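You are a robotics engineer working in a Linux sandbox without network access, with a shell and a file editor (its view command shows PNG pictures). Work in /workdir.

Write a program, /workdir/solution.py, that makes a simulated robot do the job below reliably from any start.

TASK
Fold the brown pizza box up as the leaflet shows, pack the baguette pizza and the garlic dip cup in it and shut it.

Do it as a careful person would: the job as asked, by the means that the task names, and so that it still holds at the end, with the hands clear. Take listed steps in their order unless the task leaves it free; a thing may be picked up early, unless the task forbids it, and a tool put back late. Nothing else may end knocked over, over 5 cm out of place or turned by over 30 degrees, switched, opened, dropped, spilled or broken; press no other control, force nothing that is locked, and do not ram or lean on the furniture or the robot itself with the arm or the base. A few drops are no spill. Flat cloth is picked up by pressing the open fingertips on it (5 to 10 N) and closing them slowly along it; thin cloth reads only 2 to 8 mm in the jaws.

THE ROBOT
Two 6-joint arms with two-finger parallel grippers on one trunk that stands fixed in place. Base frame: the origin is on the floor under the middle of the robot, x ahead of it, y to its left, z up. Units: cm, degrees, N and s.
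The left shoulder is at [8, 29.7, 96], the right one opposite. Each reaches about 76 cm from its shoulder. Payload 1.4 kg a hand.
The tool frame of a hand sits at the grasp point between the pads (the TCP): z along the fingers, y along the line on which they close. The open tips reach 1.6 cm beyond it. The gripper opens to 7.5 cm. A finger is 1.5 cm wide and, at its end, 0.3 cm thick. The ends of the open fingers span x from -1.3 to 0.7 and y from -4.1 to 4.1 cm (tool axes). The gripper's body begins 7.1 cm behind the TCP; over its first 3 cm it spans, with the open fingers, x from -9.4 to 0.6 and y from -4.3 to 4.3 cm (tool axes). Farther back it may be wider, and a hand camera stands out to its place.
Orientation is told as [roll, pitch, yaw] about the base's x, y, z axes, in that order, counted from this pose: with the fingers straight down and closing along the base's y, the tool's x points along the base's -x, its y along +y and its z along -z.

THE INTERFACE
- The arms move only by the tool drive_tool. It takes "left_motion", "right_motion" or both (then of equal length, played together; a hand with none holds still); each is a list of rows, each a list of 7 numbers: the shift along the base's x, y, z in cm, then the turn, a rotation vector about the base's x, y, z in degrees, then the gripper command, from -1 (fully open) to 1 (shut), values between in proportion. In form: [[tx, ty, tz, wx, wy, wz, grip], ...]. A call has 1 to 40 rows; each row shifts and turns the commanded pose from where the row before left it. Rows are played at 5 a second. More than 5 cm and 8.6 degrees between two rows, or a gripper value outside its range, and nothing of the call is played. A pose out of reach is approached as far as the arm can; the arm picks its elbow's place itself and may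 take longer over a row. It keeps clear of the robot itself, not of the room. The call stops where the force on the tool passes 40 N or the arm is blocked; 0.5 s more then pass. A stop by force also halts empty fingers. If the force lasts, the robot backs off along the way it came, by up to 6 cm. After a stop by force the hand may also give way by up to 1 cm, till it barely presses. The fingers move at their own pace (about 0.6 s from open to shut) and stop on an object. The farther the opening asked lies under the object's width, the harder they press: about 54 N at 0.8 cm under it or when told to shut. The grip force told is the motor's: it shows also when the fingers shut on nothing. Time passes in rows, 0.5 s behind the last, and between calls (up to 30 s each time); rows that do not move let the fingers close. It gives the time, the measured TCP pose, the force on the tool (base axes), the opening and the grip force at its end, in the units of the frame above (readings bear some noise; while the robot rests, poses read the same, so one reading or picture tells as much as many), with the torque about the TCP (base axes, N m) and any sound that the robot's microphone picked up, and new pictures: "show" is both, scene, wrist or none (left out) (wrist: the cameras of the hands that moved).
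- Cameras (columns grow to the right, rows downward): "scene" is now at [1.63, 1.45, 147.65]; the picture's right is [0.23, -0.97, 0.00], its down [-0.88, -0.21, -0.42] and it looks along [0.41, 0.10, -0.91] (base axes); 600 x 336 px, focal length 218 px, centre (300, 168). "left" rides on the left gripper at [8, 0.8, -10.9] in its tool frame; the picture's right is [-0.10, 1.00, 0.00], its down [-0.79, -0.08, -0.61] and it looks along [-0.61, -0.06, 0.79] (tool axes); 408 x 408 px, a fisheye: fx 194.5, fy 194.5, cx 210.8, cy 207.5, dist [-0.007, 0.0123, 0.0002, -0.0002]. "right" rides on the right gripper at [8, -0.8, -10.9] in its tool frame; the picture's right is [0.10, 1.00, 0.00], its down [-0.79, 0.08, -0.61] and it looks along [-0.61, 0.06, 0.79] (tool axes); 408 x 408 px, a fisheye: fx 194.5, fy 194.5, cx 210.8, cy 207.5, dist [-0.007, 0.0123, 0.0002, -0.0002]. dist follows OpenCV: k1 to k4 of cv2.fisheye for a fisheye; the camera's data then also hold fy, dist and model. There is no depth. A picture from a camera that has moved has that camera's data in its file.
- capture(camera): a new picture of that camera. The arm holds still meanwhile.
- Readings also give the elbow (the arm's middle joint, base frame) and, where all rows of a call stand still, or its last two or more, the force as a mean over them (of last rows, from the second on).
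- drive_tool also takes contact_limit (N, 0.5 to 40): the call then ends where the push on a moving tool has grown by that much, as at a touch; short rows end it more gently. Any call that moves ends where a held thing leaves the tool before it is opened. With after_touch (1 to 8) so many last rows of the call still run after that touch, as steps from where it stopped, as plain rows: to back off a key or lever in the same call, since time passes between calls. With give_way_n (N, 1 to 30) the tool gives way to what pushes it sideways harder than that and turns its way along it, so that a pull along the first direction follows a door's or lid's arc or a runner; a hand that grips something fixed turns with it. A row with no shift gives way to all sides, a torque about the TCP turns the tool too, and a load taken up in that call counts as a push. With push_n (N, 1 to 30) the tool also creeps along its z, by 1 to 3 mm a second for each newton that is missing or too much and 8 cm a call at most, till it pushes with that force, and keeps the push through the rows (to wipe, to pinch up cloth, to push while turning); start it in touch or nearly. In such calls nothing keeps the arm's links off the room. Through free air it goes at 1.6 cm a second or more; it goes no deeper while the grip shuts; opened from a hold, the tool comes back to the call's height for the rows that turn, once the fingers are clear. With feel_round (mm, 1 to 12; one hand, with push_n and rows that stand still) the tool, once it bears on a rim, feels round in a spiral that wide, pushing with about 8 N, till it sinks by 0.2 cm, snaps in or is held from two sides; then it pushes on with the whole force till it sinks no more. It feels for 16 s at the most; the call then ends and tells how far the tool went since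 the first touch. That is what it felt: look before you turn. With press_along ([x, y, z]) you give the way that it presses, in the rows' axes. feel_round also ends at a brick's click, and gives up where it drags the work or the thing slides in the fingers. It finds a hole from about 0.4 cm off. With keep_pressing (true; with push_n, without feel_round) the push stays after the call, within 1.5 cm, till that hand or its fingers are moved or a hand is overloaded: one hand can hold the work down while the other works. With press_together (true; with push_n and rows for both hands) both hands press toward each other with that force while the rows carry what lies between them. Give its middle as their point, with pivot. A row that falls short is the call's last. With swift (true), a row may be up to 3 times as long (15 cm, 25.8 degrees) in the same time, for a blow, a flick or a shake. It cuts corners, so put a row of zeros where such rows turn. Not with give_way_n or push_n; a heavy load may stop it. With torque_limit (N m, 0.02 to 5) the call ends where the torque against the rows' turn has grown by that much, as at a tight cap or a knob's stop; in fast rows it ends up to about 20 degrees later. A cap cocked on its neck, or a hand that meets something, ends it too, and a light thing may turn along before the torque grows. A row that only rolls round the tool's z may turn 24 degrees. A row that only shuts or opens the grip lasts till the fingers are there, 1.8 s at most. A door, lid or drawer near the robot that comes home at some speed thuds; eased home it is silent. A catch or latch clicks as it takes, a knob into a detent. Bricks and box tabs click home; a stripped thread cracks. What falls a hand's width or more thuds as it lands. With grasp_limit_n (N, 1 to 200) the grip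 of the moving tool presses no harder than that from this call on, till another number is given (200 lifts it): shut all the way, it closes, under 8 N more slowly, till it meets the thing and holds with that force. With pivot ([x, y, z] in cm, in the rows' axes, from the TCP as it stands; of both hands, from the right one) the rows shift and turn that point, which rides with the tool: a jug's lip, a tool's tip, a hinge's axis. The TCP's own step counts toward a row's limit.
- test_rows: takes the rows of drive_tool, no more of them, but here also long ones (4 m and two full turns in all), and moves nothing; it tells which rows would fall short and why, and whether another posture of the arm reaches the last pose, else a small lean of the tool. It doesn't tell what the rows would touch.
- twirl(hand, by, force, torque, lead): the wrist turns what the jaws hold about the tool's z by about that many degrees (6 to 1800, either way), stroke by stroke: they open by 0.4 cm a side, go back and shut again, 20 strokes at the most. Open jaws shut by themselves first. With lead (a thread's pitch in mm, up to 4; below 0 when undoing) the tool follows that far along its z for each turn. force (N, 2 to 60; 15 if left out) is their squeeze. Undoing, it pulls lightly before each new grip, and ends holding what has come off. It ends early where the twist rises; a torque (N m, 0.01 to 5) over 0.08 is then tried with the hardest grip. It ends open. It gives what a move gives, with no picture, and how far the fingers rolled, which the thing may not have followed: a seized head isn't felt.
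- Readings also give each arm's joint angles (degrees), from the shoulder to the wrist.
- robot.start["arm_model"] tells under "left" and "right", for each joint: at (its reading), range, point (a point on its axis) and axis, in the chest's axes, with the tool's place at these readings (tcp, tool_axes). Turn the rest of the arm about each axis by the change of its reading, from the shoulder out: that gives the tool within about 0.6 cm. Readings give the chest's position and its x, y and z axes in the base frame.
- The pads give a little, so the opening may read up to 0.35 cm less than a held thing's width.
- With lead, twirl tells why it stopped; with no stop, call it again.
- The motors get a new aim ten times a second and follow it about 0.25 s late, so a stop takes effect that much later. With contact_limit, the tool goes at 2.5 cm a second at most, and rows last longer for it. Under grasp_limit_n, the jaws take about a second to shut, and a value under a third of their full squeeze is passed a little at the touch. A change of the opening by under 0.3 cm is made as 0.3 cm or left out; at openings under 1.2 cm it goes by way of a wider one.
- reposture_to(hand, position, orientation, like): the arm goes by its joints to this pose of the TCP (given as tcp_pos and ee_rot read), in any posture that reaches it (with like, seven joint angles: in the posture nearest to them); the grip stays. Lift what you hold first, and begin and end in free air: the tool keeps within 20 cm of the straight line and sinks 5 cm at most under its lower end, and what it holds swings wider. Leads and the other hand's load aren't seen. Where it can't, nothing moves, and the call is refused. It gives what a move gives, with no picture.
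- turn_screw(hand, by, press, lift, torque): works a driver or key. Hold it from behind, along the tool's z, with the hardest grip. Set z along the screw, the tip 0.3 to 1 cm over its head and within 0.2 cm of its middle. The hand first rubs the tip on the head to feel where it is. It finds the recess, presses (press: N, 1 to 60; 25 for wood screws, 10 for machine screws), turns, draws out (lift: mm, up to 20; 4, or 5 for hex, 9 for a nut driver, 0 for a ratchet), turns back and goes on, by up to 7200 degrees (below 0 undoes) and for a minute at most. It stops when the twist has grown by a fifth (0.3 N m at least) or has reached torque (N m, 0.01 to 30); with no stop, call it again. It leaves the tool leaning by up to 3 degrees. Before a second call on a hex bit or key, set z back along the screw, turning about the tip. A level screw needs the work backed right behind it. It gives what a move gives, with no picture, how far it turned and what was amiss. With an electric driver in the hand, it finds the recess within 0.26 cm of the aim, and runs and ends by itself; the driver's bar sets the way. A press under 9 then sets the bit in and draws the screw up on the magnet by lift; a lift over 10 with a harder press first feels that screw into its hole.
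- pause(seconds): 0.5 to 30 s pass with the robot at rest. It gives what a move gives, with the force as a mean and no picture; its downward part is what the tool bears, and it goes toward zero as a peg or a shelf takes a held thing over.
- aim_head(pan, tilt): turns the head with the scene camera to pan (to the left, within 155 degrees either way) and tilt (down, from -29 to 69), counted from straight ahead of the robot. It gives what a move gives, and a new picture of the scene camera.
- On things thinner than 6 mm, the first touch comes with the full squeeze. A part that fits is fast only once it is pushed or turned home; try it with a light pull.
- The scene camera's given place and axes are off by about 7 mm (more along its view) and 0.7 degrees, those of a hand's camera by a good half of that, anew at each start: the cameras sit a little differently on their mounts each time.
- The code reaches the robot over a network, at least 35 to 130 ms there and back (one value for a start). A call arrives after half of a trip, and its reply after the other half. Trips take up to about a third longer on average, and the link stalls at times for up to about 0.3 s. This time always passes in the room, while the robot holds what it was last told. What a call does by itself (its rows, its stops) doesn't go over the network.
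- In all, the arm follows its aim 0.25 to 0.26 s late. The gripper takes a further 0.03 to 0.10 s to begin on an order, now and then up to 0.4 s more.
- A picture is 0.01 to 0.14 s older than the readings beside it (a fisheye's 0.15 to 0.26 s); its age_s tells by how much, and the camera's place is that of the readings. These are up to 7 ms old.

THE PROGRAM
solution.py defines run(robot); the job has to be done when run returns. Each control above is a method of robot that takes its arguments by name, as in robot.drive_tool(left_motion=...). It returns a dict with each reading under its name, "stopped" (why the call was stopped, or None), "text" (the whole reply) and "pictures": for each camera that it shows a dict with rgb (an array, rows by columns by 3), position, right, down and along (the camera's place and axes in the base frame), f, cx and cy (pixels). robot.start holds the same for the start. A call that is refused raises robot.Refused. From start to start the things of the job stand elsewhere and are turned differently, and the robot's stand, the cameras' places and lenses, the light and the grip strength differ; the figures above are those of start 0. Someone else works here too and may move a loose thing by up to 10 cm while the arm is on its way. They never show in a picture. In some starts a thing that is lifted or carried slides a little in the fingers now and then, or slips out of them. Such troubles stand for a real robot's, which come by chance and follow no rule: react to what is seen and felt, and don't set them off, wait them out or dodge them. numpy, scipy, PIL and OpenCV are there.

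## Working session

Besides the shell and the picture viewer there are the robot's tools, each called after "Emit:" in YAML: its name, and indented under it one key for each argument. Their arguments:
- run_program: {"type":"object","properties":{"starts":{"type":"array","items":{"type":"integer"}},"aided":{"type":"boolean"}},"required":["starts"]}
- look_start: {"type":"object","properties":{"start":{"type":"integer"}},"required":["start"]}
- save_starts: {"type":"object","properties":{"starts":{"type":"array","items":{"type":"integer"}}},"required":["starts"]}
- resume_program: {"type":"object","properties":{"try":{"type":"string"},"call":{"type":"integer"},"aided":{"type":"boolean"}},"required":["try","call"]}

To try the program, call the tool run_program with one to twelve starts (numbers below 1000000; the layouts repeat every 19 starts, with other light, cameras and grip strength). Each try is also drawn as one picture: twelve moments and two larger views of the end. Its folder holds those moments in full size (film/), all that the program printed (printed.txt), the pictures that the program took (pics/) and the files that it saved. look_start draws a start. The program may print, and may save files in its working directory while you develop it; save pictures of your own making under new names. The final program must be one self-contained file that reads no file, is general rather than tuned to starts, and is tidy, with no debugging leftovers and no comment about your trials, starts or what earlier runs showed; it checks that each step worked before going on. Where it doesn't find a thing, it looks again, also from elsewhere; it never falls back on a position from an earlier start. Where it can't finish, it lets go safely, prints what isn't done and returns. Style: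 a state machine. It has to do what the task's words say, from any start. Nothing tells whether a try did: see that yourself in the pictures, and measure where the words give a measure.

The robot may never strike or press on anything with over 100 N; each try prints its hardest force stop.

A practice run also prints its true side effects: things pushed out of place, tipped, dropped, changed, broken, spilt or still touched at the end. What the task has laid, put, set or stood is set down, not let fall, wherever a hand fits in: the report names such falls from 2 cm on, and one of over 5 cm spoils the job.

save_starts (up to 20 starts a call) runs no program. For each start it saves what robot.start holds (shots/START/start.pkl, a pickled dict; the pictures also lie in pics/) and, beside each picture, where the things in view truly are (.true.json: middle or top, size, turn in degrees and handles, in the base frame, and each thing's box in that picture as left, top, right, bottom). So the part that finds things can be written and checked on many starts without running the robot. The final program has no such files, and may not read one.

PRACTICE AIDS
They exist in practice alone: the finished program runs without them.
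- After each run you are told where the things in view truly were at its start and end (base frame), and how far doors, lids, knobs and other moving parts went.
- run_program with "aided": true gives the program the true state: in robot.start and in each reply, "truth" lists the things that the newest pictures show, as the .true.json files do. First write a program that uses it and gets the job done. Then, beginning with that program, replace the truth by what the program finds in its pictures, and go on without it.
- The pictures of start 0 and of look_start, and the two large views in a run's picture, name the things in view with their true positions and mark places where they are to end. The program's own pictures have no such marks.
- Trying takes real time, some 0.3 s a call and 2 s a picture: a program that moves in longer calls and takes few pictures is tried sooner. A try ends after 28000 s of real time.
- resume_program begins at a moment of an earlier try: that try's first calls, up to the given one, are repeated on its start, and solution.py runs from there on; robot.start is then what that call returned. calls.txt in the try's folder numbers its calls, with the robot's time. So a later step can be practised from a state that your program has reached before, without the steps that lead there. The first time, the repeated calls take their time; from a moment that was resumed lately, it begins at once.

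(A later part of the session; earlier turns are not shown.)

```bash
cd /workdir && cat src/i_front.py src/j_lid.py src/k_food.py src/l_layout.py
```

```text
# ---------------------------------------------------------------- the front wall

class Roll:
    """One hand raises the front wall and rolls the inner wall over it.

    Shut fingers slip under the inner wall's lifted edge and sweep it up. The jaws then open, so
    that one finger backs the front wall while the other turns the inner wall down and presses it home.
    """

    def __init__(self, box, roll, flip):
        self.box, self.roll, self.flip = box, roll, flip

    def goal(self, tip, lean, width=0., force=(0, 0), opening=None):
        """The inner fingertip at (v, z) = `tip`, the hand leaning outwards."""
        R = grip_axes(self.box[:3, 1], -lean, self.roll, self.flip)
        at = place(self.box, [0, *tip])
        return Goal(frame(R, at - self.flip * R[:, 1] * width / 2 - TIP * R[:, 2]), width if opening is None else opening,
                    self.box[:3, :3] @ [0, *force], at)

    def inner_tip(self, pose, width):
        return place(inverse(self.box) @ pose, [0, self.flip * width / 2, TIP])[1:]

    @staticmethod
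    def on_inner_wall(front, over, off, radius=2.2):
        """A point `off` outside the inner wall, and the way to push there."""
        top = min(.78 * over, 90)
        point = np.array([-9.55, CARD / 2])
        for length, bend in ((4.32, front), (.68, front + top), (radius, front + over)):
            point = point + length * np.array([-cos(bend), sin(bend)])
        push = np.array([sin(front + over), cos(front + over)])
        return point - off * push, push

    def turned(self, tip):
        """How far the inner wall is turned over if the fingertip rests on it."""
        overs = np.arange(10., 185, 2)
        behind = [(tip - point) @ push for point, push in (self.on_inner_wall(91, over, .25) for over in overs)]
        return overs[np.argmin(np.abs(behind))]

    def hover(self):
        return self.goal((-20.2, 7), 45)

    def landing(self):
        return [self.hover(), self.goal((-20.2, 1.3), 45), self.goal((-19.8, .3), 45), self.goal((-17.7, .3), 45, force=(2, 0))]

    def raising(self, first=5):
        goals = []
        for front in np.linspace(first, 90, 9):
            tip, push = self.on_inner_wall(front, 38, .3 + max(0, 45 - front) / 40, np.interp(front, [5, 50], [2.8, 2.6]))
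            goals.append(self.goal(tip, 45, np.interp(front, [25, 70], [0, 4.8]), 4 * push))
        return goals

    def turning(self, over, force):
        lean = np.interp(over, [45, 90, 135, 160], [44, 26, 6, 0])
        tip, push = self.on_inner_wall(91, over, .25, 2.9)
        width = max((tip[0] + 9.85) / cos(lean), np.interp(over, [45, 100, 135], [4.8, 4.8, 0]))
        held = np.clip((over - 90) / 30, 0, 1)
        return self.goal(tip, lean, width, (force * push[0] * (1 - held) + 2 * held, force * push[1]), width - .6 * (over > 125))

    def pinching(self, press=0., opening=0.):
        """The jaws hold the doubled wall low down."""
        return self.goal((-8.72 + opening / 2, 1.3), 0, .98 + opening, (0, -press), opening=.98 + opening if opening else 0.)

    def leaving(self):
        return [self.pinching()] + [self.pinching(opening=2.)] * 3 + [self.goal((-7.7, 8), 0, 3.)]

    def outline(self):
        return [*self.landing()[::3], self.raising()[-1], *[self.turning(over, 14) for over in (60, 100, 140, 175)], self.pinching(24)]



# ---------------------------------------------------------------- the lid

def lid_point(opened, along, off):
    """A point of the lid as (v, z), with the back wall and lid bent by `opened` in all; `off` counts inwards."""
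    back = min(opened - np.clip(opened / 5, 0, 14), 90)
    hinge = np.array([9.55 + 4.32 * cos(back), CARD / 2 + 4.32 * sin(back)])
    return hinge + along * np.array([cos(opened), sin(opened)]) + off * np.array([-sin(opened), cos(opened)])


class LidLift:
    """Takes the flat lid by its flap and bends it up far enough to get behind it."""

    def __init__(self, scene, top, roll, flip):
        self.box, self.flap, self.top, self.roll, self.flip = scene.box, scene.angles['flap'], top, roll, flip
        self.rest = .45 * (top - 25)

    def goal(self, opened, width, back_off=0.):
        R = grip_axes(self.box[:3, 1], 90 - self.flap - opened * .85, self.roll, self.flip)
        tip = place(self.box, [0, *lid_point(opened, 18.13 + cos(self.flap), sin(self.flap))])
        return Goal(frame(R, tip - (TIP + back_off) * R[:, 2]), width)

    def hover(self):
        return self.goal(0, 4., 4)

    def lifting(self):
        return [self.goal(opened, 0.) for opened in np.linspace(0, self.top, 10)[1:]]

    def lowering(self):
        return [self.goal(opened, 0.) for opened in np.linspace(self.top, self.rest, 7)[1:]]

    def leaving(self):
        return [self.goal(self.rest, 4.)] * 3 + [self.goal(self.rest, 4., 4)]

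    def outline(self):
        return [self.hover(), *self.lifting()[::-3]]


class LidPush:
    """Shut fingers push the lid from behind, `u` off its middle; the hand's roll changes on the way."""
    ALONG, LOWEST = 13., 14.  # where it is pushed, and the least angle at which the fingers get behind it
    ROLLS = [((first, last), abs(first) / 120 + abs(last) / 70) for first in (-15, -28, -42) for last in (0, -12, -24)]

    def __init__(self, scene, end, u, rolls, flip):
        self.box, self.end, self.u, self.rolls, self.flip = scene.box, end, u, rolls, flip
        self.first = max(scene.opened(), self.LOWEST)

    def goal(self, opened, push=0., aside=0., lift=0.):
        lean = np.interp(opened, [20, 60, 100, 160], [55, 52, 42, 26])
        v, z = lid_point(opened, np.interp(opened, [60, 160], [15.3, self.ALONG]), -np.interp(opened + lean, [70, 110], [2.6, .3]))
        R = grip_axes(self.box[:3, 1], lean, np.interp(opened, [45, 120], self.rolls), self.flip)
        return tip_goal(R, place(self.box, [self.u, v + aside, max(z, .6) + lift]), push * self.box[:3, :3] @ [0, -sin(opened), cos(opened)])

    def hover(self):
        return self.goal(self.first, aside=5, lift=2)

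    def pushing(self):
        steps = int((self.end - self.first) / 6) + 3
        return [self.goal(self.first, aside=4)] + [self.goal(opened, 1.5) for opened in np.linspace(self.first, self.end, steps)]

    def leaving(self, rest):
        return [self.goal(opened) for opened in np.linspace(self.end - 6, rest, 6)] + [self.goal(rest, aside=5)]

    def outline(self):
        return [self.goal(self.first, aside=4), *[self.goal(opened) for opened in np.linspace(self.end, 60, 4)]]


class LidShut(LidPush):
    """Pushes the lid until it is ajar. The rear fingertip then keeps it down, while the front one
    reaches over its edge, bends the flap in and leads it behind the front wall.
    """
    LOWEST, AJAR, ENTERED = 24., 160., 173.
    LED = -7.8  # the v at which the fingertip leads the flap down

    def __init__(self, scene, u, rolls, flip):
        super().__init__(scene, self.AJAR, u, rolls, flip)

    def straddle(self, opened, front, pull=0., press=1.5, lift=0.):
        """The rear fingertip on the lid and the front one at (v, z) = `front`."""
        rear = lid_point(opened, self.ALONG, -.3)
        span = front - rear
        R = grip_axes(self.box[:3, 1], atan(span[1], -span[0]), self.rolls[1], self.flip)
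        middle, at = (place(self.box, [self.u, *point]) + lift * Z for point in (rear + span / 2, rear))
        return Goal(frame(R, middle - TIP * R[:, 2]), np.linalg.norm(span), pull * self.box[:3, 1] - press * Z, at)

    def reaching(self):
        along = [self.straddle(self.AJAR, lid_point(self.AJAR, self.ALONG + width, -.3 - .1 * width)) for width in np.arange(.8, 7.3, .8)]
        return along + [self.straddle(self.AJAR, lid_point(self.AJAR, 20.15, depth)) for depth in (0, 1, 1.9)]

    def leading(self, opened):
        return np.array([self.LED, lid_point(opened, 18.13, 0)[1] - 2])

    def bending(self):
        first, last = lid_point(self.AJAR, 20.15, 1.9), self.leading(165)
        return [self.straddle(self.AJAR + 5 * t, first + t * (last - first), 2.5 * t) for t in np.linspace(0, 1, 7)[1:]]

    def entering(self):
        return [self.straddle(opened, self.leading(opened), 2.5) for opened in np.linspace(165, self.ENTERED, 5)[1:]]

    def pressing(self, press=10., lift=0.):
        return self.straddle(180, np.array([-9.9, 5.9]), 0, press, lift)

    def closing(self):
        return [self.straddle(174, np.array([-8.6, 5.3]), 1.5), self.straddle(175, np.array([-9.5, 5.8])), self.pressing(3), self.pressing()]

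    def outline(self):
        return super().outline() + [self.reaching()[-1], self.entering()[-1], self.pressing()]


# ---------------------------------------------------------------- carrying the food

def grasps(name):
    """Tool poses on a food in its own frame, each with a cost."""
    height = 1.9 if name == 'baguette' else 2.2
    for yaw in (0, 180) if name == 'baguette' else range(0, 360, 30):
        for roll in (0, 15, -15, 30, -30, -38, -45):
            for lean in (0, 10, -10):
                R = turn(Z, yaw) @ turn(X, lean) @ FINGERS_DOWN @ turn(Y, roll)
                yield frame(R, (height - abs(roll) / 90 + abs(lean) / 30) * Z), abs(roll) / 100 + abs(lean) / 25


class Carry:
    """Takes a food from one pose to another, as low as the things on the way allow."""

    def __init__(self, name, start, end, grasp):
        self.food, self.start, self.end, self.grasp = FOOD[name], start, end, grasp
        self.release = self.food.width + 1

    def at(self, pose, width=None, lift=0.):
        return Goal(lifted(pose @ self.grasp, lift), width)

    def hover(self):
        return self.at(self.start, OPEN, 5)

    def taking(self):
        return self.at(self.start, OPEN)

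    def carrying(self, obstacles):
        """Goals up to a place over the end."""
        count = int(max(np.array(apart(self.start, self.end)) / [2, 8])) + 2
        poses = [between(self.start, self.end, t) for t in np.linspace(0, 1, count)]
        poses = [lifted(pose, self.end[2, 3] - pose[2, 3]) for pose in poses]
        held = np.vstack([self.food.balls, np.c_[place(self.grasp, hand_balls(self.food.width)[:, :3]), hand_balls(0)[:, 3]]])
        lifts = [next((lift for lift in (1.8, 3.8, 4.8) if gap(np.c_[place(lifted(pose, lift), held[:, :3]), held[:, 3]], obstacles) > 1), 5.6)
                 for pose in poses]
        return [self.at(pose, lift=max(lifts[max(k - 1, 0):k + 2])) for k, pose in enumerate(poses)]

    def setting(self):
        return self.at(self.end, lift=.15)

    def leaving(self):
        return [self.at(self.end, self.release, .15)] * 4 + [self.at(self.end, self.release, 6)]

    def outline(self):
        return [self.taking(), self.at(self.end, self.release), self.hover(), self.leaving()[-1],
                self.at(between(self.start, self.end, .5), self.food.width, 5.5)]


# ---------------------------------------------------------------- sharing out the table

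class Layout:
    """Finds places for the box, and for the loose food that is in the way there."""
    # Rectangles in the box's frame as (half width, from v, to v)
    BLANK = [(13.6, -15, 14.4), (9.3, -19.1, 35.6), (12.2, 14, 31.5)]
    WORK = [(15.5, -9, 31), (14, -16.5, 0), (9.5, -20, 37), (6.5, -28, 0)]
    BOX, BOX_WORK = [(9.6, -10, 35.6), (12.2, 14, 31.5)], [(11, -12, 37), (14, 14, 31), (5, -19, 0)]

    def __init__(self, scene):
        self.scene, self.loose = scene, scene.loose()
        self.own, self.work = (self.BLANK, self.WORK) if scene.angles['front'] < 70 else (self.BOX, self.BOX_WORK)
        self.low = scene.clutter[scene.clutter[:, 2] < scene.table + 2]

    @cached_property
    def spots(self):
        return {name: self._spots(name) for name in self.loose}

    @staticmethod
    def outside(rectangles, box, points):
        """Seen from above, how far the points are outside the rectangles."""
        u, v = np.moveaxis((points[..., :2] - box[:2, 3]) @ box[:2, :2], -1, 0)
        offs = [(abs(u) - half, np.maximum(v0 - v, v - v1)) for half, v0, v1 in rectangles]
        return np.min([np.hypot(np.maximum(a, 0), np.maximum(b, 0)) + np.minimum(np.maximum(a, b), 0) for a, b in offs], 0)

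    @staticmethod
    def spine(name, pose):
        """Points along a food's middle; it reaches half its width beyond them."""
        half = (FOOD[name].length - FOOD[name].width) / 2
        return place(pose, np.outer(np.linspace(-half, half, 5), X))[:, :2]

    def _spots(self, name):
        """Poses on the free table, with their spines and their margins to the edges and the clutter."""
        scene, radius = self.scene, FOOD[name].width / 2
        grid = np.mgrid[28:67:1.5, scene.right_edge + radius + .8:14:1.2, 0:180:30 if name == 'baguette' else 180]
        poses = np.array([frame(turn(Z, yaw), [x, y, scene.table]) for x, y, yaw in grid.reshape(3, -1).T])
        spines = np.array([self.spine(name, pose) for pose in poses])
        from_clutter = cdist(spines.reshape(-1, 2), self.low[:, :2]).min(1, initial=99).reshape(-1, 5) - 4
        margins = np.minimum((spines - [scene.front_edge + .5, scene.right_edge]).min(2) + .5, from_clutter).min(1) - radius
        return poses[margins > 1], spines[margins > 1], margins[margins > 1]

    def _leeway(self, name, spines, station):
        """How far a food is from the work at the station and from the box's way there."""
        ways = [self.outside(self.own, between(self.scene.box, station, t), spines) for t in (.33, .67)]
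        return np.min([self.outside(self.work, station, spines), *ways], 0).min(-1) - FOOD[name].width / 2

    def _places(self, name, station, others):
        """Poses for a food, the cheapest first, that keep off the spines of the others."""
        poses, spines, margins = self.spots[name]
        margins = np.minimum(margins, self._leeway(name, spines, station) + .2)
        margins = np.minimum(margins, self.outside(self.own, self.scene.box, spines).min(1) - 2.9)
        for spine in others:
            margins = np.minimum(margins, np.linalg.norm(spines[:, :, None] - spine, axis=-1).min((1, 2)) - 6.8)
        costs = (np.linalg.norm(poses[:, :2, 3] - self.scene.food[name][:2, 3], axis=1) / 60
                 + np.maximum(poses[:, 0, 3] - 55, 0) / 25 + np.maximum(2.5 - margins, 0) / 5)
        return [(poses[k], costs[k]) for k in np.argsort(costs) if margins[k] > .7]

    def nearer(self, name):
        """Free places within easy reach for a food, each with its cost."""
        poses, spines, margins = self.spots[name]
        margins = np.minimum(margins, self.outside(self.own, self.scene.box, spines).min(1) - 5)
        for each in self.loose:
            spine = self.spine(each, self.scene.food[each])
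            margins = np.minimum(margins, np.linalg.norm(spines[:, :, None] - spine, axis=-1).min((1, 2)) - 6.8 * (each != name))
        costs = abs(poses[:, 0, 3] - 42) / 15 + np.linalg.norm(poses[:, :2, 3] - self.scene.food[name][:2, 3], axis=1) / 60
        return [(poses[k], costs[k]) for k in np.argsort(costs) if margins[k] > 1.2]

    def in_the_way(self, station, slack=0.):
        return [name for name in self.loose if self._leeway(name, self.spine(name, self.scene.food[name]), station) < -slack]

    def borne(self, station):
        """How far the spots at which the fingers pin the card lie within the table's edges."""
        pinned = place(station, [(-7.5, 0, 0), (-7, 23.5, 0), (0, self.own[1][1] - 1.5, 0)])
        return min(pinned[:, 0].min() - self.scene.front_edge, pinned[2, 1] - self.scene.right_edge)

    def clearing(self, station):
        """The cost of clearing a station, and the moves for it: each a food with the places that it may go to."""
        now = {name: self.spine(name, self.scene.food[name]) for name in self.loose}
        in_the_way = self.in_the_way(station)
        if not in_the_way:
            return 0, []
        plans = [(np.inf, [])]
        for order in [in_the_way[:1]] * (len(in_the_way) == 1) + [self.loose, self.loose[::-1]] * (len(self.loose) > 1):
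            ends, moves = {name: now[name] for name in self.loose if name not in order}, {}
            for name in sorted(order):  # the long baguette has the first choice
                earlier = [now[n] for n in order[order.index(name) + 1:]]
                moves[name] = self._places(name, station, [*ends.values(), *earlier])
                if not moves[name]:
                    break
                ends[name] = self.spine(name, moves[name][0][0])
            else:
                plans.append((sum(1 + moves[name][0][1] for name in order), [(name, moves[name]) for name in order]))
        return min(plans, key=lambda plan: plan[0])

    def stations(self, near, count=180):
        """Places for the box that the table bears and that can be cleared, the best first."""
        scene, found = self.scene, []
        for x, y, yaw in np.mgrid[34:50:1., 5:22:2., -6:20:4.].reshape(3, -1).T:
            pose = frame(turn(Z, yaw), [x, y, scene.table])
            if self.borne(pose) > 1:
                cramped = max(2 - self.outside(self.work, pose, self.low).min(initial=99), 0)
                found.append((np.linalg.norm(([x, y, yaw] - near) * [1, .5, .35]) + 3 * cramped, pose))
        found = sorted(found, key=lambda pair: pair[0])[:count]
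        found = [(cost + self.clearing(pose)[0], pose) for cost, pose in found]
        return [pose for cost, pose in sorted(found, key=lambda pair: pair[0]) if cost < np.inf]
```

```bash
cd /workdir && cat src/m_work.py
```

```text
# ---------------------------------------------------------------- working by sight

def slanted(azimuth, slant):
    return np.array([sin(slant) * cos(azimuth), sin(slant) * sin(azimuth), -cos(slant)])


class Worker:
    """The skills that the steps of the job share: looking, holding, sliding the box and carrying food."""

    def __init__(self, robot):
        self.body, self.scene = Body(robot), Scene()
        self.sight, self.mover = Sight(self.body, self.scene), Mover(self.body, self.scene)
        self.holding = {}

    # Looking

    def look(self, camera):
        shot = self.sight.shoot(camera)
        return shot if self.sight.observe(shot) else None

    def view(self, hands, target, distance, sights, yaws=range(-90, 91, 30)):
        """Takes a hand to where it sees the target along one of the sights, each given with its cost."""
        options = [Option(hand, view, cost + self.mover.way(hand, view.pose) / 60 + abs(yaw - np.mean(yaws)) / 400)
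                   for sight, cost in sights for yaw in yaws for view in [Viewpoint(target, distance, sight, yaw)]
                   for hand in hands if hand not in self.mover.busy and view.pose[2, 3] > self.scene.table + 5]
        option = self.mover.choose(options, self.scene.obstacles() + [0, 0, 0, 1.5])
        if option:
            self.mover.travel(option.hand, option.move.pose, OPEN)
        return option

    def inspect(self, *names, within=2., hands=HANDS):
        """Measures folds, from other places too if one picture leaves them in doubt."""
        used = []
        for _ in range(2 + len(names)):
            name = max(names, key=self.sight.spread)
            if self.sight.spread(name) < within:
                return
            target = place(self.scene.box @ panel_frames(self.scene.angles)[name], SCATTER[name].mean(0))
            sights = [-Z] + [slanted(azimuth, slant) for azimuth in range(0, 360, 45) for slant in (20, 40)]
            marks = np.array([self.sight.telling(target - 23 * sight, name) for sight in sights])
            costs = 1 - marks / marks.max() + [sum(np.linalg.norm(sight - s) < .4 for n, s in used if n == name) / 2 for sight in sights]
            option = self.view(hands, target, 23, list(zip(sights, costs)))
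            if option is None:
                break
            used.append((name, option.move.pose[:3, :3] @ turn(Y, -10)[:, 2]))
            self.look(option.hand)
        if max(map(self.sight.spread, names)) > 2 * within:
            raise Setback('cannot see how the %s stands' % name)

    def approach(self, option):
        """Goes to hover over the box and takes its bearings from there; tells whether the box is still in its place."""
        before, hand, goal = self.scene.box, option.hand, option.move.hover()
        self.mover.make_way(option)
        self.mover.travel(hand, goal.pose, goal.width)
        if not self.look(hand) and not self.look('scene'):
            raise Setback('the box is not where it was')
        shift, spin = apart(before, self.scene.box)
        return shift < 1.5 and spin < 4

    def spot_food(self, shot):
        """Notes the food that a picture of the whole bench shows in a new place."""
        scene, eye = self.scene, self.sight.camera(shot)[:3, 3]
        for name in set(FOOD) - (scene.packed & set(scene.food)):
            known = scene.food.get(name)
            pose = find_food(self.sight, shot, name, scene.table + CARD * (name in scene.packed))
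            if pose is None or known is not None and behind(shot.hiding, eye, place(pose, FOOD[name].balls[:, :3]), 1.5).any():
                continue
            if known is None or cdist(Layout.spine(name, known), Layout.spine(name, pose)).min(1).max() > 2:
                scene.food[name] = pose

    def find_closely(self, name):
        """Measures a food from above with a hand's camera."""
        for attempt in range(3):
            if attempt or name not in self.scene.food:
                self.scene.food.pop(name, None)
                for hand in HANDS:
                    self.mover.park(hand)
                self.body.aim_head(*HEAD_VIEWS[attempt])
                self.spot_food(self.sight.shoot('scene'))
            if name in self.scene.food:
                spot = self.scene.food[name][:3, 3]
                sights = [(-Z, 0)] + [(slanted(azimuth, slant), slant / 80) for azimuth in range(-90, 91, 45) for slant in (20, 40)]
                option = self.view(HANDS, spot, 25, sights)
                if option and self.see_food(option.hand, name) is not None:
                    return self.scene.food[name]
        raise Setback('the %s is not in sight' % name)

    def see_food(self, hand, name, held=False):
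        """Looks for a food round its last known pose."""
        scene, shot = self.scene, self.sight.shoot(hand)
        self.sight.observe(shot, span=0)
        near = scene.food[name]
        inside = abs((inverse(scene.box) @ near)[:2, 3]).max() < 9
        pose = find_food(self.sight, shot, name, near[2, 3] if held else scene.table + CARD * inside, near)
        if pose is not None:
            scene.food[name] = pose
        return pose

    # Holding the box

    def own_side(self, hand):
        """The ways from the box to this hand's end of it and to its shoulder."""
        box = self.scene.box
        return [(1 if hand == 'left' else -1) * box[:3, 1], unit((SHOULDER[hand] - box[:3, 3]) * [1, 1, 0])]

    def plan_hold(self, hand, spots, force, avoid, least, leans=(20, 35), without=()):
        """A way to hold the box down at one of the spots that keeps off the spheres `avoid`."""
        presses = [(Press(self.scene.box, R, spot, force), cost + .1 * k)
                   for k, spot in enumerate(spots) for R, cost in free_axes(self.own_side(hand), leans)]
        options = [Option(hand, press, cost + max(3 - room, 0) / 2) for press, cost in presses
                   for room in [gap(np.vstack(arm_balls(hand, joints_of(hand, press.landing()[-1].pose), 0)), avoid)] if room > .8]
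        return self.mover.choose(options, self.scene.obstacles(without), least=least)

    def hold(self, option):
        """Puts a hand on the box; tells whether the box was still in its place for that."""
        hand, press = option.hand, option.move
        if not self.approach(option):
            return False
        press.box, self.holding[hand] = self.scene.box, press
        self.mover.busy.add(hand)
        self.body.move(hand, press.hover(), press.landing()[0], speed=2.5)
        if not self.body.move(hand, *press.landing()[1:], speed=.7, wait=1):
            raise Setback('the %s hand cannot hold the box down' % hand)
        if self.body.pose(hand)[2, 3] < press.goal().pose[2, 3] - 1.5:
            raise Setback('the %s hand has slipped off the box' % hand)
        return True

    def set_up(self, planner):
        """Plans a move with a hold, puts the one hand on the box and the other over its place; gives the move's option."""
        for _ in range(4):
            option, hold = self.planned(planner)
            if self.hold(hold) and self.approach(option):
                return option
            self.let_go()
        raise Setback('the box does not stay in its place')

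    def let_go(self):
        for hand in list(self.holding):
            self.body.move(hand, *self.holding.pop(hand).leaving())
            self.mover.busy.discard(hand)

    # Placing the box

    def plan_slide(self, station):
        scene = self.scene
        options = [Option(hand, Slide(scene.box, station, spot, yaw, roll), abs(roll) / 60 + abs(spot[1] - 4) / 30 + abs(spot[0]) / 15)
                   for hand in HANDS for spot in ((0, 4), (0, 0), (3, 4), (-3, 4))
                   for yaw in range(-120, 121, 30) for roll in (0, 15, -15, 30)]
        return self.mover.choose(options, np.vstack([scene.food_balls(), scene.clutter]))

    def slide(self, station):
        """Draws the box to a station, after taking the food out of its way."""
        for _ in range(4):
            shift, spin = apart(self.scene.box, station)
            self.clear(station)
            if shift < 1.2 and spin < 3.5:
                return
            option = self.plan_slide(station) or self.plan_slide(between(self.scene.box, station, .5))
            if option is None:
                raise Setback('cannot slide the box')
            hand, slide = option.hand, option.move
            if not self.approach(option):
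                continue
            slide.start = self.scene.box @ slide.grip
            self.body.move(hand, slide.landing()[0], speed=2.5)
            if self.body.move(hand, *slide.landing()[1:], speed=.7, wait=1):
                self.body.move(hand, *slide.drawing(), speed=1, spin=2, wait=2)
            self.body.move(hand, *slide.leaving(), wait=1)
            self.sight.box_may_move(1 + shift / 10, 2 + spin / 5, slide.box_at(1))
            if not self.look('scene') and not self.look(hand):
                raise Setback('lost sight of the box')
            self.look(hand)

    def stations(self, count=180):
        """Places for the box, the nearest to its present one first."""
        here = self.scene.box
        return Layout(self.scene).stations(np.r_[here[:2, 3], atan(here[1, 0], here[0, 0])], count)

    def tend_bench(self):
        """Makes room again if somebody has moved the box or the food."""
        self.spot_food(self.sight.shoot('scene'))
        layout = Layout(self.scene)
        if layout.in_the_way(self.scene.box, 1.5) or layout.borne(self.scene.box) < -.5:
            for station in self.stations()[:1]:
                self.slide(station)

    def station_for(self, planner, least, count):
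        """One of the `count` nearest places at which the planner finds a move with that ease."""
        here = self.scene.box
        try:
            for self.scene.box in self.stations(count)[::count // 60]:
                if planner(least):
                    return self.scene.box
            return None
        finally:
            self.scene.box = here

    def planned(self, planner):
        """The planner's choice; if the arms cannot do it here, the box is first slid to where they can."""
        self.tend_bench()
        for _ in range(3):
            plan = planner(0.)
            if plan:
                return plan
            station = self.station_for(planner, .35, 180)
            station = self.station_for(planner, .05, 600) if station is None else station
            if station is None:
                break
            self.slide(station)
        raise Setback('the arms cannot reach for the next move')

    # Carrying food

    def clear(self, station):
        """Sets aside the food that is in the way of the work at this station."""
        for _ in range(4):
            for name in Layout(self.scene).in_the_way(station):
                self.find_closely(name)
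            moves = Layout(self.scene).clearing(station)[1]
            if not moves:
                return
            self.bring(*moves[0])

    def plan_carry(self, name, places):
        """The best way to take a food to one of the places, each given with its cost."""
        scene, start = self.scene, self.scene.food[name]
        snug = np.vstack([scene.box_balls(), scene.food_balls([name])])
        ends = [(end, cost + apart(start, end)[1] / 400) for pose, cost in places[:12] + places[12::len(places) // 12 + 1]
                for yaw in range(0, 360, 180 if name == 'baguette' else 30) for end in [pose @ frame(turn(Z, yaw), 0 * Z)]]
        options = [Option(hand, Carry(name, start, end, grasp), cost + extra) for hand in HANDS for grasp, cost in grasps(name)
                   if self.mover.ease(hand, [Goal(start @ grasp, OPEN)], scene.clutter, 0, snug) > 0 for end, extra in ends]
        return self.mover.choose(options, scene.clutter, snug)

    def bring(self, name, places):
        """Carries a food to one of the places or, if no one grip does for that, nearer."""
        option = self.plan_carry(name, places) or self.plan_carry(name, Layout(self.scene).nearer(name))
        if option is None:
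            raise Setback('no way to carry the ' + name)
        self.mover.make_way(option)
        self.pick(option.hand, name, option.move)
        self.put(option.hand, name, option.move)

    def pick(self, hand, name, carry):
        self.mover.travel(hand, carry.hover().pose, OPEN)
        seen = self.see_food(hand, name)
        if seen is None or apart(carry.start, seen)[0] > 2 or apart(carry.start, seen)[1] > 12:
            raise Setback('the %s has been moved' % name)
        carry.start = seen
        self.body.move(hand, carry.hover(), carry.at(seen, OPEN, 2.5))
        if not self.body.move(hand, carry.taking(), speed=.8, wait=1):
            raise Setback('the fingers do not get round the ' + name)
        self.body.move(hand, Goal(width=carry.food.grip), wait=9, grasp_limit_n=5)
        self.check_held(hand, name)

    def put(self, hand, name, carry):
        scene, body = self.scene, self.body
        del scene.food[name]
        for end in (carry.end, carry.end, carry.end, carry.start, carry.start):  # at worst, back to where it lay
            carry = Carry(name, body.pose(hand) @ inverse(carry.grasp), end, carry.grasp)
            arrived = body.move(hand, *carry.carrying(scene.obstacles()), speed=1.5, spin=6, wait=2)
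            self.check_held(hand, name)
            if arrived:
                break
        scene.food[name] = held = body.pose(hand) @ inverse(carry.grasp)
        seen = self.see_food(hand, name, held=True)  # it may have slid in the fingers
        if seen is not None and apart(held, seen)[0] < 4:
            carry.grasp = inverse(seen) @ body.pose(hand)
        body.move(hand, carry.at(carry.end, lift=held[2, 3] - carry.end[2, 3]), carry.setting(), speed=.8, wait=2)
        body.move(hand, *carry.leaving(), wait=1)
        scene.food[name] = carry.end
        self.see_food(hand, name)

    def check_held(self, hand, name):
        if self.body.squeeze(hand) < 1.2 or self.body.width(hand) > FOOD[name].width + .3:
            self.body.move(hand, Goal(width=OPEN), wait=4)
            raise Setback('the %s is not in the fingers' % name)

    # Leaving off

    def withdraw(self):
        """Lifts both hands off the work and takes them out of the way."""
        self.let_go()
        for hand in HANDS:
            pose = self.body.pose(hand)
            if pose[2, 3] < self.scene.table + 10:
                self.body.move(hand, Goal(lifted(pose, self.scene.table + 10 - pose[2, 3])), wait=2)
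        for hand in HANDS * 2:  # one may be in the other's way at first
            with suppress(Setback):
                self.mover.park(hand)
```

```bash
cd /workdir && cat src/n_folder.py src/p_job.py
```

```text
# ---------------------------------------------------------------- the steps of the folding

ROLLS = (0, -15, 15, -28, 28)


class Folder(Worker):
    """Plans and carries out each kind of fold."""

    def __init__(self, robot):
        super().__init__(robot)
        self.misses = Counter()  # strokes that left their flap as it was

    def bend_of(self, name):
        return sum(self.scene.angles[panel] for panel in FLAPS[name].panels)

    def plan_stroke(self, name, goal, least):
        flap, bend = FLAPS[name], self.bend_of(name)
        needed = .6 if bend > 65 and goal < 100 else 1
        rolls = ROLLS[:1] if bend < 4.5 and len(flap.panels) == 1 else ROLLS  # only a level fingertip catches a flat edge
        strokes = [(Stroke(self.scene.box, flap, bend, goal, along, roll, flip, needed * effort), 3 * (1 - effort) + abs(roll) / 70 + abs(along) / 25)
                   for flip in (1, -1) for roll in rolls for along in (0, -flap.spread, flap.spread) for effort in (1, .92)]
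        options = [Option(hand, stroke, cost + self.mover.way(hand, stroke.hover().pose) / 150 + .4 * self.misses[name, hand, stroke.choices[:3]])
                   for stroke, cost in strokes for hand in HANDS]
        return self.mover.choose(options, self.scene.obstacles(flap.panels + (EARS if name.startswith('side') else ())), least=least)

    def stroke(self, name, goal):
        """One stroke towards the overbend `goal`; gives the bend that it aimed at."""
        flap, body = FLAPS[name], self.body
        option = self.planned(lambda least: self.plan_stroke(name, goal, least))
        if not self.approach(option):
            return 0
        hand, stroke = option.hand, Stroke(self.scene.box, flap, option.move.bend, goal, *option.move.choices)
        body.move(hand, stroke.hover(), stroke.landing()[0], speed=2.5)
        down = body.move(hand, *stroke.landing()[1:], speed=.6, wait=1)
        stroke.anchor(body.pose(hand), body.width(hand))
        if down and body.move(hand, *stroke.taking(), speed=.6, wait=4, grasp_limit_n=8):
            if stroke.bend < 30 and body.squeeze(hand) > 4:
                stroke.feel(body.pose(hand), body.width(hand))
            body.move(hand, *stroke.bending(), speed=1.3, spin=3.5, wait=25 if stroke.end > 135 else 3, grasp_limit_n=stroke.squeeze)
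        body.move(hand, *stroke.leaving(), wait=1)
        self.sight.box_may_move(.3, 1)
        self.sight.expect(max(stroke.gain() / 2, 5), **{flap.panels[-1]: stroke.bend + .8 * stroke.gain()})
        for ear in EARS if name.startswith('side') and stroke.end > 100 else ():
            self.sight.may_bend(3 * (ear[-1] == name[-1]), **{ear: 1})
        self.inspect(flap.panels[-1], hands=[hand])
        self.misses[name, hand, stroke.choices[:3]] += self.bend_of(name) < stroke.bend + .3 * stroke.gain()
        return stroke.end

    def crease(self, name, wanted, goal):
        """Strokes a flap until it stays bent by `wanted`; `goal` is the overbend that should do it."""
        for _ in range(14):
            self.inspect(FLAPS[name].panels[-1])
            before = self.bend_of(name)
            if before >= wanted:
                return
            if self.stroke(name, goal) >= goal and self.bend_of(name) > min(before + 2, wanted - 8):
                goal = min(goal + (wanted + 2 - self.bend_of(name)) / .58, 168)
        raise Setback('the %s does not stay bent' % name)

    def straighten(self, side):
        """Brings a side upright again that the work on its ears has pushed out."""
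        for least in (84, 81, 79):
            self.inspect(side)
            if self.bend_of(side) < least:
                self.stroke(side, 92)

    # The ears

    def plan_ear(self, ear, end, least):
        scene, hand = self.scene, 'left' if ear[0] == 'b' else 'right'
        side, (away, home) = 'side' + ear[-1], self.own_side(hand)
        out = (1 if ear[-1] == '+' else -1) * scene.box[:3, 0]
        axes = [(R, cost + .3 * (R[:, 2] @ away > -.1)) for R, cost in free_axes([away, unit(away + out), out, home], (10, 20, 30))]
        room = scene.obstacles((ear, side)), scene.box_balls(set(PANELS) - {side}), least
        first = self.mover.choose([Option(hand, sweep, cost + 2 * sweep.tipping())
                                   for R, cost in axes for sweep in [EarSweep(scene, ear, 85, R, R)]], *room)
        if first is None:
            return None
        R0 = first.move.R0
        turns = [np.degrees(Rotation.from_matrix(R @ R0.T).magnitude()) for R, _ in axes]
        whole = self.mover.choose([Option(hand, sweep, cost / 2 + by / 200 + sweep.touch(end)[3] / 3)
                                   for (R, cost), by in zip(axes, turns) if by < 110 for sweep in [EarSweep(scene, ear, end, R0, R)]], *room)
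        spots = [(0, v if hand == 'right' else -v, CARD) for v in (4, 7)]
        hold = whole and self.plan_hold(other(hand), spots, -20 * Z, swept(whole), least)
        return hold and (whole, hold)

    def sweep_ear(self, ear, wanted, end):
        scene, body, sight, side = self.scene, self.body, self.sight, 'side' + ear[-1]
        for _ in range(5):
            self.inspect(ear, side, within=3)
            if scene.angles[ear] >= wanted:
                return
            if scene.angles[side] < 72:
                self.straighten(side)
            hand, planned, _ = self.set_up(lambda least: self.plan_ear(ear, end, least))
            sweep = EarSweep(scene, ear, end, planned.R0, planned.R1)
            if body.move(hand, *sweep.starting(), speed=1.2):
                body.move(hand, *sweep.ending(), speed=1.2, wait=10)
            body.move(hand, *sweep.leaving(), wait=1)
            sight.box_may_move(.3, 1.5)
            sight.may_bend(5, **{side: 1})
            sight.expect(22, **{ear: 65})
            self.let_go()
            self.inspect(ear, side, within=3)
            if scene.angles[ear] > 50:
                end = min(end + (wanted + 4 - scene.angles[ear]) / .58, 172)
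        raise Setback('an ear does not stay in')

    # The front wall

    def plan_roll(self, least):
        scene = self.scene
        options = [Option('right', Roll(scene.box, roll, flip), abs(roll) / 70) for flip in (1, -1) for roll in ROLLS]
        roll = self.mover.choose(options, scene.obstacles(FRONT), least=least)
        hold = roll and self.plan_hold('left', [(0, 4, CARD), (0, 7, CARD)], -26 * Z - 4 * scene.box[:3, 1], swept(roll), least)
        return hold and (roll, hold)

    def roll_over(self):
        body = self.body
        hand, roll, _ = self.set_up(self.plan_roll)
        roll.box, body.clicks = self.scene.box, 0
        body.move(hand, *roll.landing()[:2])
        body.move(hand, *roll.landing()[2:], speed=.7, wait=2)
        body.move(hand, *roll.raising(), speed=1, spin=3, wait=1)
        over, stalls = 38, 0
        while over < 165 and stalls < 4:
            goals = [roll.turning(o, min(o / 6, 14) + 3 * stalls) for o in np.linspace(over, min(over + 22, 178), 3)[1:]]
            body.move(hand, *goals, speed=.8, spin=3, wait=2, grasp_limit_n=20)
            over, before = roll.turned(roll.inner_tip(body.pose(hand), body.width(hand))), over
            stalls += over < before + 5
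        if over < 165:
            body.move(hand, *[roll.turning(o, 2) for o in (over - 15, 60, 45)], roll.goal((-15, 10), 45, 4.8), speed=1.5, spin=5)
            raise Setback('the inner wall does not roll over')
        body.move(hand, roll.pinching(opening=1.), wait=2)
        body.move(hand, roll.pinching(), wait=6, grasp_limit_n=20)
        body.move(hand, roll.pinching(14), roll.pinching(27), speed=.5, wait=3)
        body.move(hand, *roll.leaving(), speed=1.5)
        self.let_go()
        self.sight.box_may_move(.4, 1.5)
        self.sight.expect(1, **{'front': 89.5, 'top': 80, 'inner': 99, 'fear+': 90, 'fear-': 90})
        self.sight.expect(2, **{'side+': 89, 'side-': 89})

    def press_tabs(self):
        """Presses on the wall's top until both tabs have clicked into their slots."""
        def plan(least):
            presses = [Press(self.scene.box, self.scene.box[:3, :3] @ grip_axes(closing, lean, roll), (u, -9.05, 4.75), -force * Z)
                       for closing in (X, -X, Y, -Y) for lean in (0, 12, -12) for roll in (0, 12, -12)]
            return self.mover.choose([Option(hand, press, (1 + press.R[2, 2]) * 8 + abs(press.R[:, 1] @ self.scene.box[:3, 1]) / 3)
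                                      for press in presses for hand in HANDS], self.scene.obstacles(FRONT), least=least)

        for u, force in ((0, 20), (4.5, 23), (-4.5, 23), (0, 27)):
            if self.hold(self.planned(plan)):
                self.body.pause(.8)
                self.let_go()
            if self.body.clicks >= 2:
                self.sight.lock(**dict(zip(FRONT + ('side+', 'side-'), (89.4, 86, 93, 89.5, 89.5, 89, 89))))
                return
        raise Setback('the tabs do not click')

    # The back wall

    def plan_lid(self, least):
        scene, lift = self.scene, None
        obstacles = scene.obstacles(LID)
        if scene.opened() < LidPush.LOWEST:
            lift = self.mover.choose([Option('left', LidLift(scene, top, roll, flip), abs(roll) / 100 + (80 - top) / 30)
                                      for top in (80, 70, 60) for roll in (*ROLLS, 38, -38) for flip in (1, -1)], obstacles, least=least)
            if lift is None:
                return None
        push = self.mover.choose([Option('left', LidPush(scene, 106, u, rolls, 1), cost + abs(u) / 20)
                                  for u in (0, 3, -3) for rolls, cost in LidPush.ROLLS], obstacles, least=least)
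        hold = push and self.plan_hold('right', [(0, -2, CARD), (3, -2, CARD), (0, -4, CARD), (3, -4.5, CARD)], -20 * Z,
                                       np.vstack([scene.lid_balls(90, 100, 110), swept(lift or push), swept(push)]), least, (20, 35, 45))
        return hold and self.plan_shut(least) and (lift or push, hold)

    def lift_lid(self):
        """Bends the back wall and the lid up past upright; they then stay raised at a slant."""
        scene, body, sight = self.scene, self.body, self.sight
        for _ in range(5):
            hand, move, _ = self.set_up(self.plan_lid)
            move.box = scene.box
            if isinstance(move, LidLift):
                body.move(hand, move.hover(), move.goal(0, 4.), speed=1.5, wait=1)
                body.move(hand, move.goal(0, 0.), wait=6, grasp_limit_n=20)
                body.move(hand, *move.lifting(), spin=5, wait=8)
                body.move(hand, *move.lowering(), spin=5, wait=1)
                body.move(hand, *move.leaving())
                sight.expect(3, back=14, lid=5)
            else:
                body.move(hand, *move.pushing(), spin=5, wait=15)
                body.move(hand, *move.leaving(38), speed=3, wait=1)
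                sight.expect(3, back=28, lid=7)
            sight.box_may_move(.3, 1.5)
            sight.may_bend(8, back=1, lid=.2)
            sight.may_bend(3, flap=1)
            self.let_go()
            self.inspect('back', 'lid', within=3)
            if isinstance(move, LidPush) and scene.opened() > LidShut.LOWEST:
                return
        raise Setback('the lid does not stay up')

    # Shutting

    def plan_shut(self, least):
        scene = self.scene
        for u in (3.5, -3.5):
            shut = self.mover.choose([Option('left', LidShut(scene, u, rolls, 1), cost) for rolls, cost in LidPush.ROLLS],
                                     np.vstack([scene.food_balls(), scene.clutter]), least=least)
            hold = shut and self.plan_hold('right', [(-2.1 * u, -9., 4.65)], -12 * Z,
                                           np.vstack([scene.lid_balls(130, 145, 160), swept(shut)]), least, (40, 50, 58), FRONT)
            if hold:
                return shut, hold
        return None

    def shut_lid(self):
        body = self.body
        hand, shut, _ = self.set_up(self.plan_shut)
        shut.box = self.scene.box
        body.move(hand, *shut.pushing(), spin=5, wait=3)
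        body.move(hand, *shut.reaching(), speed=1, spin=4, wait=1, grasp_limit_n=12)
        body.move(hand, *shut.bending(), speed=1, spin=4, wait=2)
        body.move(hand, *shut.entering(), speed=1, spin=4, wait=2)
        self.let_go()
        body.move(hand, *shut.closing(), speed=.6, spin=4, wait=45)
        body.move(hand, shut.pressing(0), shut.pressing(0, 1.5), speed=.4)
        body.move(hand, shut.pressing(0, 6), wait=1)
        self.sight.box_may_move(.7, 3)
        self.sight.expect(2, back=89, lid=90, flap=86)
        self.sight.may_bend(20, lid=1, back=.2)

    # Packing

    def inside(self, name):
        """Tells whether the food lies on the box's floor, clear of the walls."""
        spine = place(inverse(self.scene.box), np.c_[Layout.spine(name, self.scene.food[name]), np.zeros(5)])
        return abs(spine[:, :2] - [0, .2]).max() + FOOD[name].width / 2 < 8.3

    def berths(self, name):
        """Places in the box for a food, each with its cost. The baguette has most room aslant, off the middle."""
        if name == 'baguette':
            spots = [(*(side * np.clip(room, 0, 3) * [1 if yaw > 90 else -1, 1]), yaw, .8 * max(-room.min(), 0))
                     for yaw in (0, 22, 45, 68, 90, 112, 135, 158) for side in (1, -1)
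                     for room in [4.4 - 4.9 * abs(np.array([cos(yaw), sin(yaw)]))]]
        else:
            taken = place(inverse(self.scene.box), np.c_[Layout.spine('baguette', self.scene.food['baguette']), np.zeros(5)])
            spots = [(u, v, 0, max(7.8 - room, 0) / 3 + np.hypot(u, v) / 20) for u in np.linspace(-4.3, 4.3, 5) for v in np.linspace(-4.3, 4.3, 5)
                     for room in [cdist([(u, v + .4)], taken[:, :2]).min()] if room > 6.1]
        return [(self.scene.box @ frame(turn(Z, yaw), [u, v + .4, CARD]), cost) for u, v, yaw, cost in sorted(spots, key=lambda spot: spot[3])]


# ---------------------------------------------------------------- the job

HOME = np.array([40., 15, 2])  # x, y and yaw of the box where both arms reach all its folds
HEAD_VIEWS = ((10, 58), (-10, 55), (28, 52))
STEPS = ('survey', 'make_room', 'raise_sides', 'fold_ears', 'roll_front', 'lock_front', 'crease_lid', 'raise_back', 'pack', 'shut')
MOST_SETBACKS = 5  # in one step


class Job(Folder):
    """The state machine. Each state does what is still missing of its step, checks it, and names the next state."""

    def work(self, state=STEPS[0]):
        setbacks = Counter()
        while state != 'done':
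            if state in STEPS:
                self.step = state
            try:
                state = getattr(self, state)()
            except (Setback, self.body.robot.Refused) as trouble:
                print('%s: %s' % (self.step, trouble))
                setbacks[self.step] += 1
                if setbacks[self.step] > MOST_SETBACKS:
                    break
                state = 'recover'
        self.withdraw()
        print('The box is folded, packed and shut.' if state == 'done' else 'Not done: ' + ', '.join(STEPS[STEPS.index(self.step):]))

    def recover(self):
        """Clears the view, finds the box and the food again, and goes back to the step that was broken off."""
        self.withdraw()
        self.sight.box_may_move(1, 3)
        for pan, tilt in HEAD_VIEWS:
            self.body.aim_head(pan, tilt)
            shot = self.sight.shoot('scene')
            if self.sight.observe(shot) or self.sight.find(shot):
                self.spot_food(shot)
                break
        return self.step

    def survey(self):
        for hand in HANDS:
            self.mover.park(hand)
        for pan, tilt in HEAD_VIEWS:
            self.body.aim_head(pan, tilt)
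            shot = self.sight.shoot('scene')
            if self.sight.find(shot):
                break
        else:
            raise Setback('the box is not in sight')
        self.spot_food(shot)
        map_bench(self.sight, shot)
        for hand, v in zip(HANDS, (10, -2)):
            for azimuth, slant, yaw in ((0, 10, 0), (45, 25, 50), (-45, 25, -50), (180, 15, 0)):
                sights = [(slanted(azimuth, slant), 0)] + [(slanted(a, s), .2 + s / 200) for a in (-40, 0, 40) for s in (20, 40)]
                if self.view([hand], place(self.scene.box, [0, v, 0]), 28, sights, (yaw - 25, yaw, yaw + 25)):
                    self.look(hand)
            self.mover.park(hand)
        shot = self.look('scene')
        if shot is None:
            raise Setback('the box is not in sight')
        self.spot_food(shot)
        map_bench(self.sight, shot)
        return 'make_room'

    def make_room(self):
        for name in set(FOOD) - set(self.scene.food):
            self.find_closely(name)
        stations = Layout(self.scene).stations(HOME)
        if not stations:
            raise Setback('there is no room to work in')
        self.slide(stations[0])
        return 'raise_sides'

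    def raise_sides(self):
        for name in ('side+', 'side-'):
            self.crease(name, 84.5, 152)
        return 'fold_ears'

    def fold_ears(self):
        for ear in EARS:
            self.sweep_ear(ear, *((70, 143) if ear[0] == 'f' else (76, 150)))
        for name in ('side+', 'side-'):
            self.straighten(name)
        return 'roll_front'

    def roll_front(self):
        self.crease('inner', 13, 60)
        self.roll_over()
        return 'lock_front'

    def lock_front(self):
        self.press_tabs()
        return 'crease_lid'

    def crease_lid(self):
        for name in ('wing+', 'wing-'):
            self.crease(name, 86, 154)
        self.crease('flap', 61, 122)
        return 'raise_back'

    def raise_back(self):
        self.lift_lid()
        return 'pack'

    def pack(self):
        for _ in range(7):
            for name in FOOD:
                self.find_closely(name)
                if not self.inside(name):
                    self.scene.packed.discard(name)
                    self.bring(name, self.berths(name))
                    break
                self.scene.packed.add(name)
            else:
                return 'shut'
        raise Setback('the food does not lie well in the box')

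    def shut(self):
        for _ in range(4):
            self.inspect('lid', 'back', within=2.5)
            if self.scene.opened() > 175:
                return 'done'
            self.shut_lid()
        raise Setback('the lid does not stay shut')


def run(robot):
    Job(robot).work()
```

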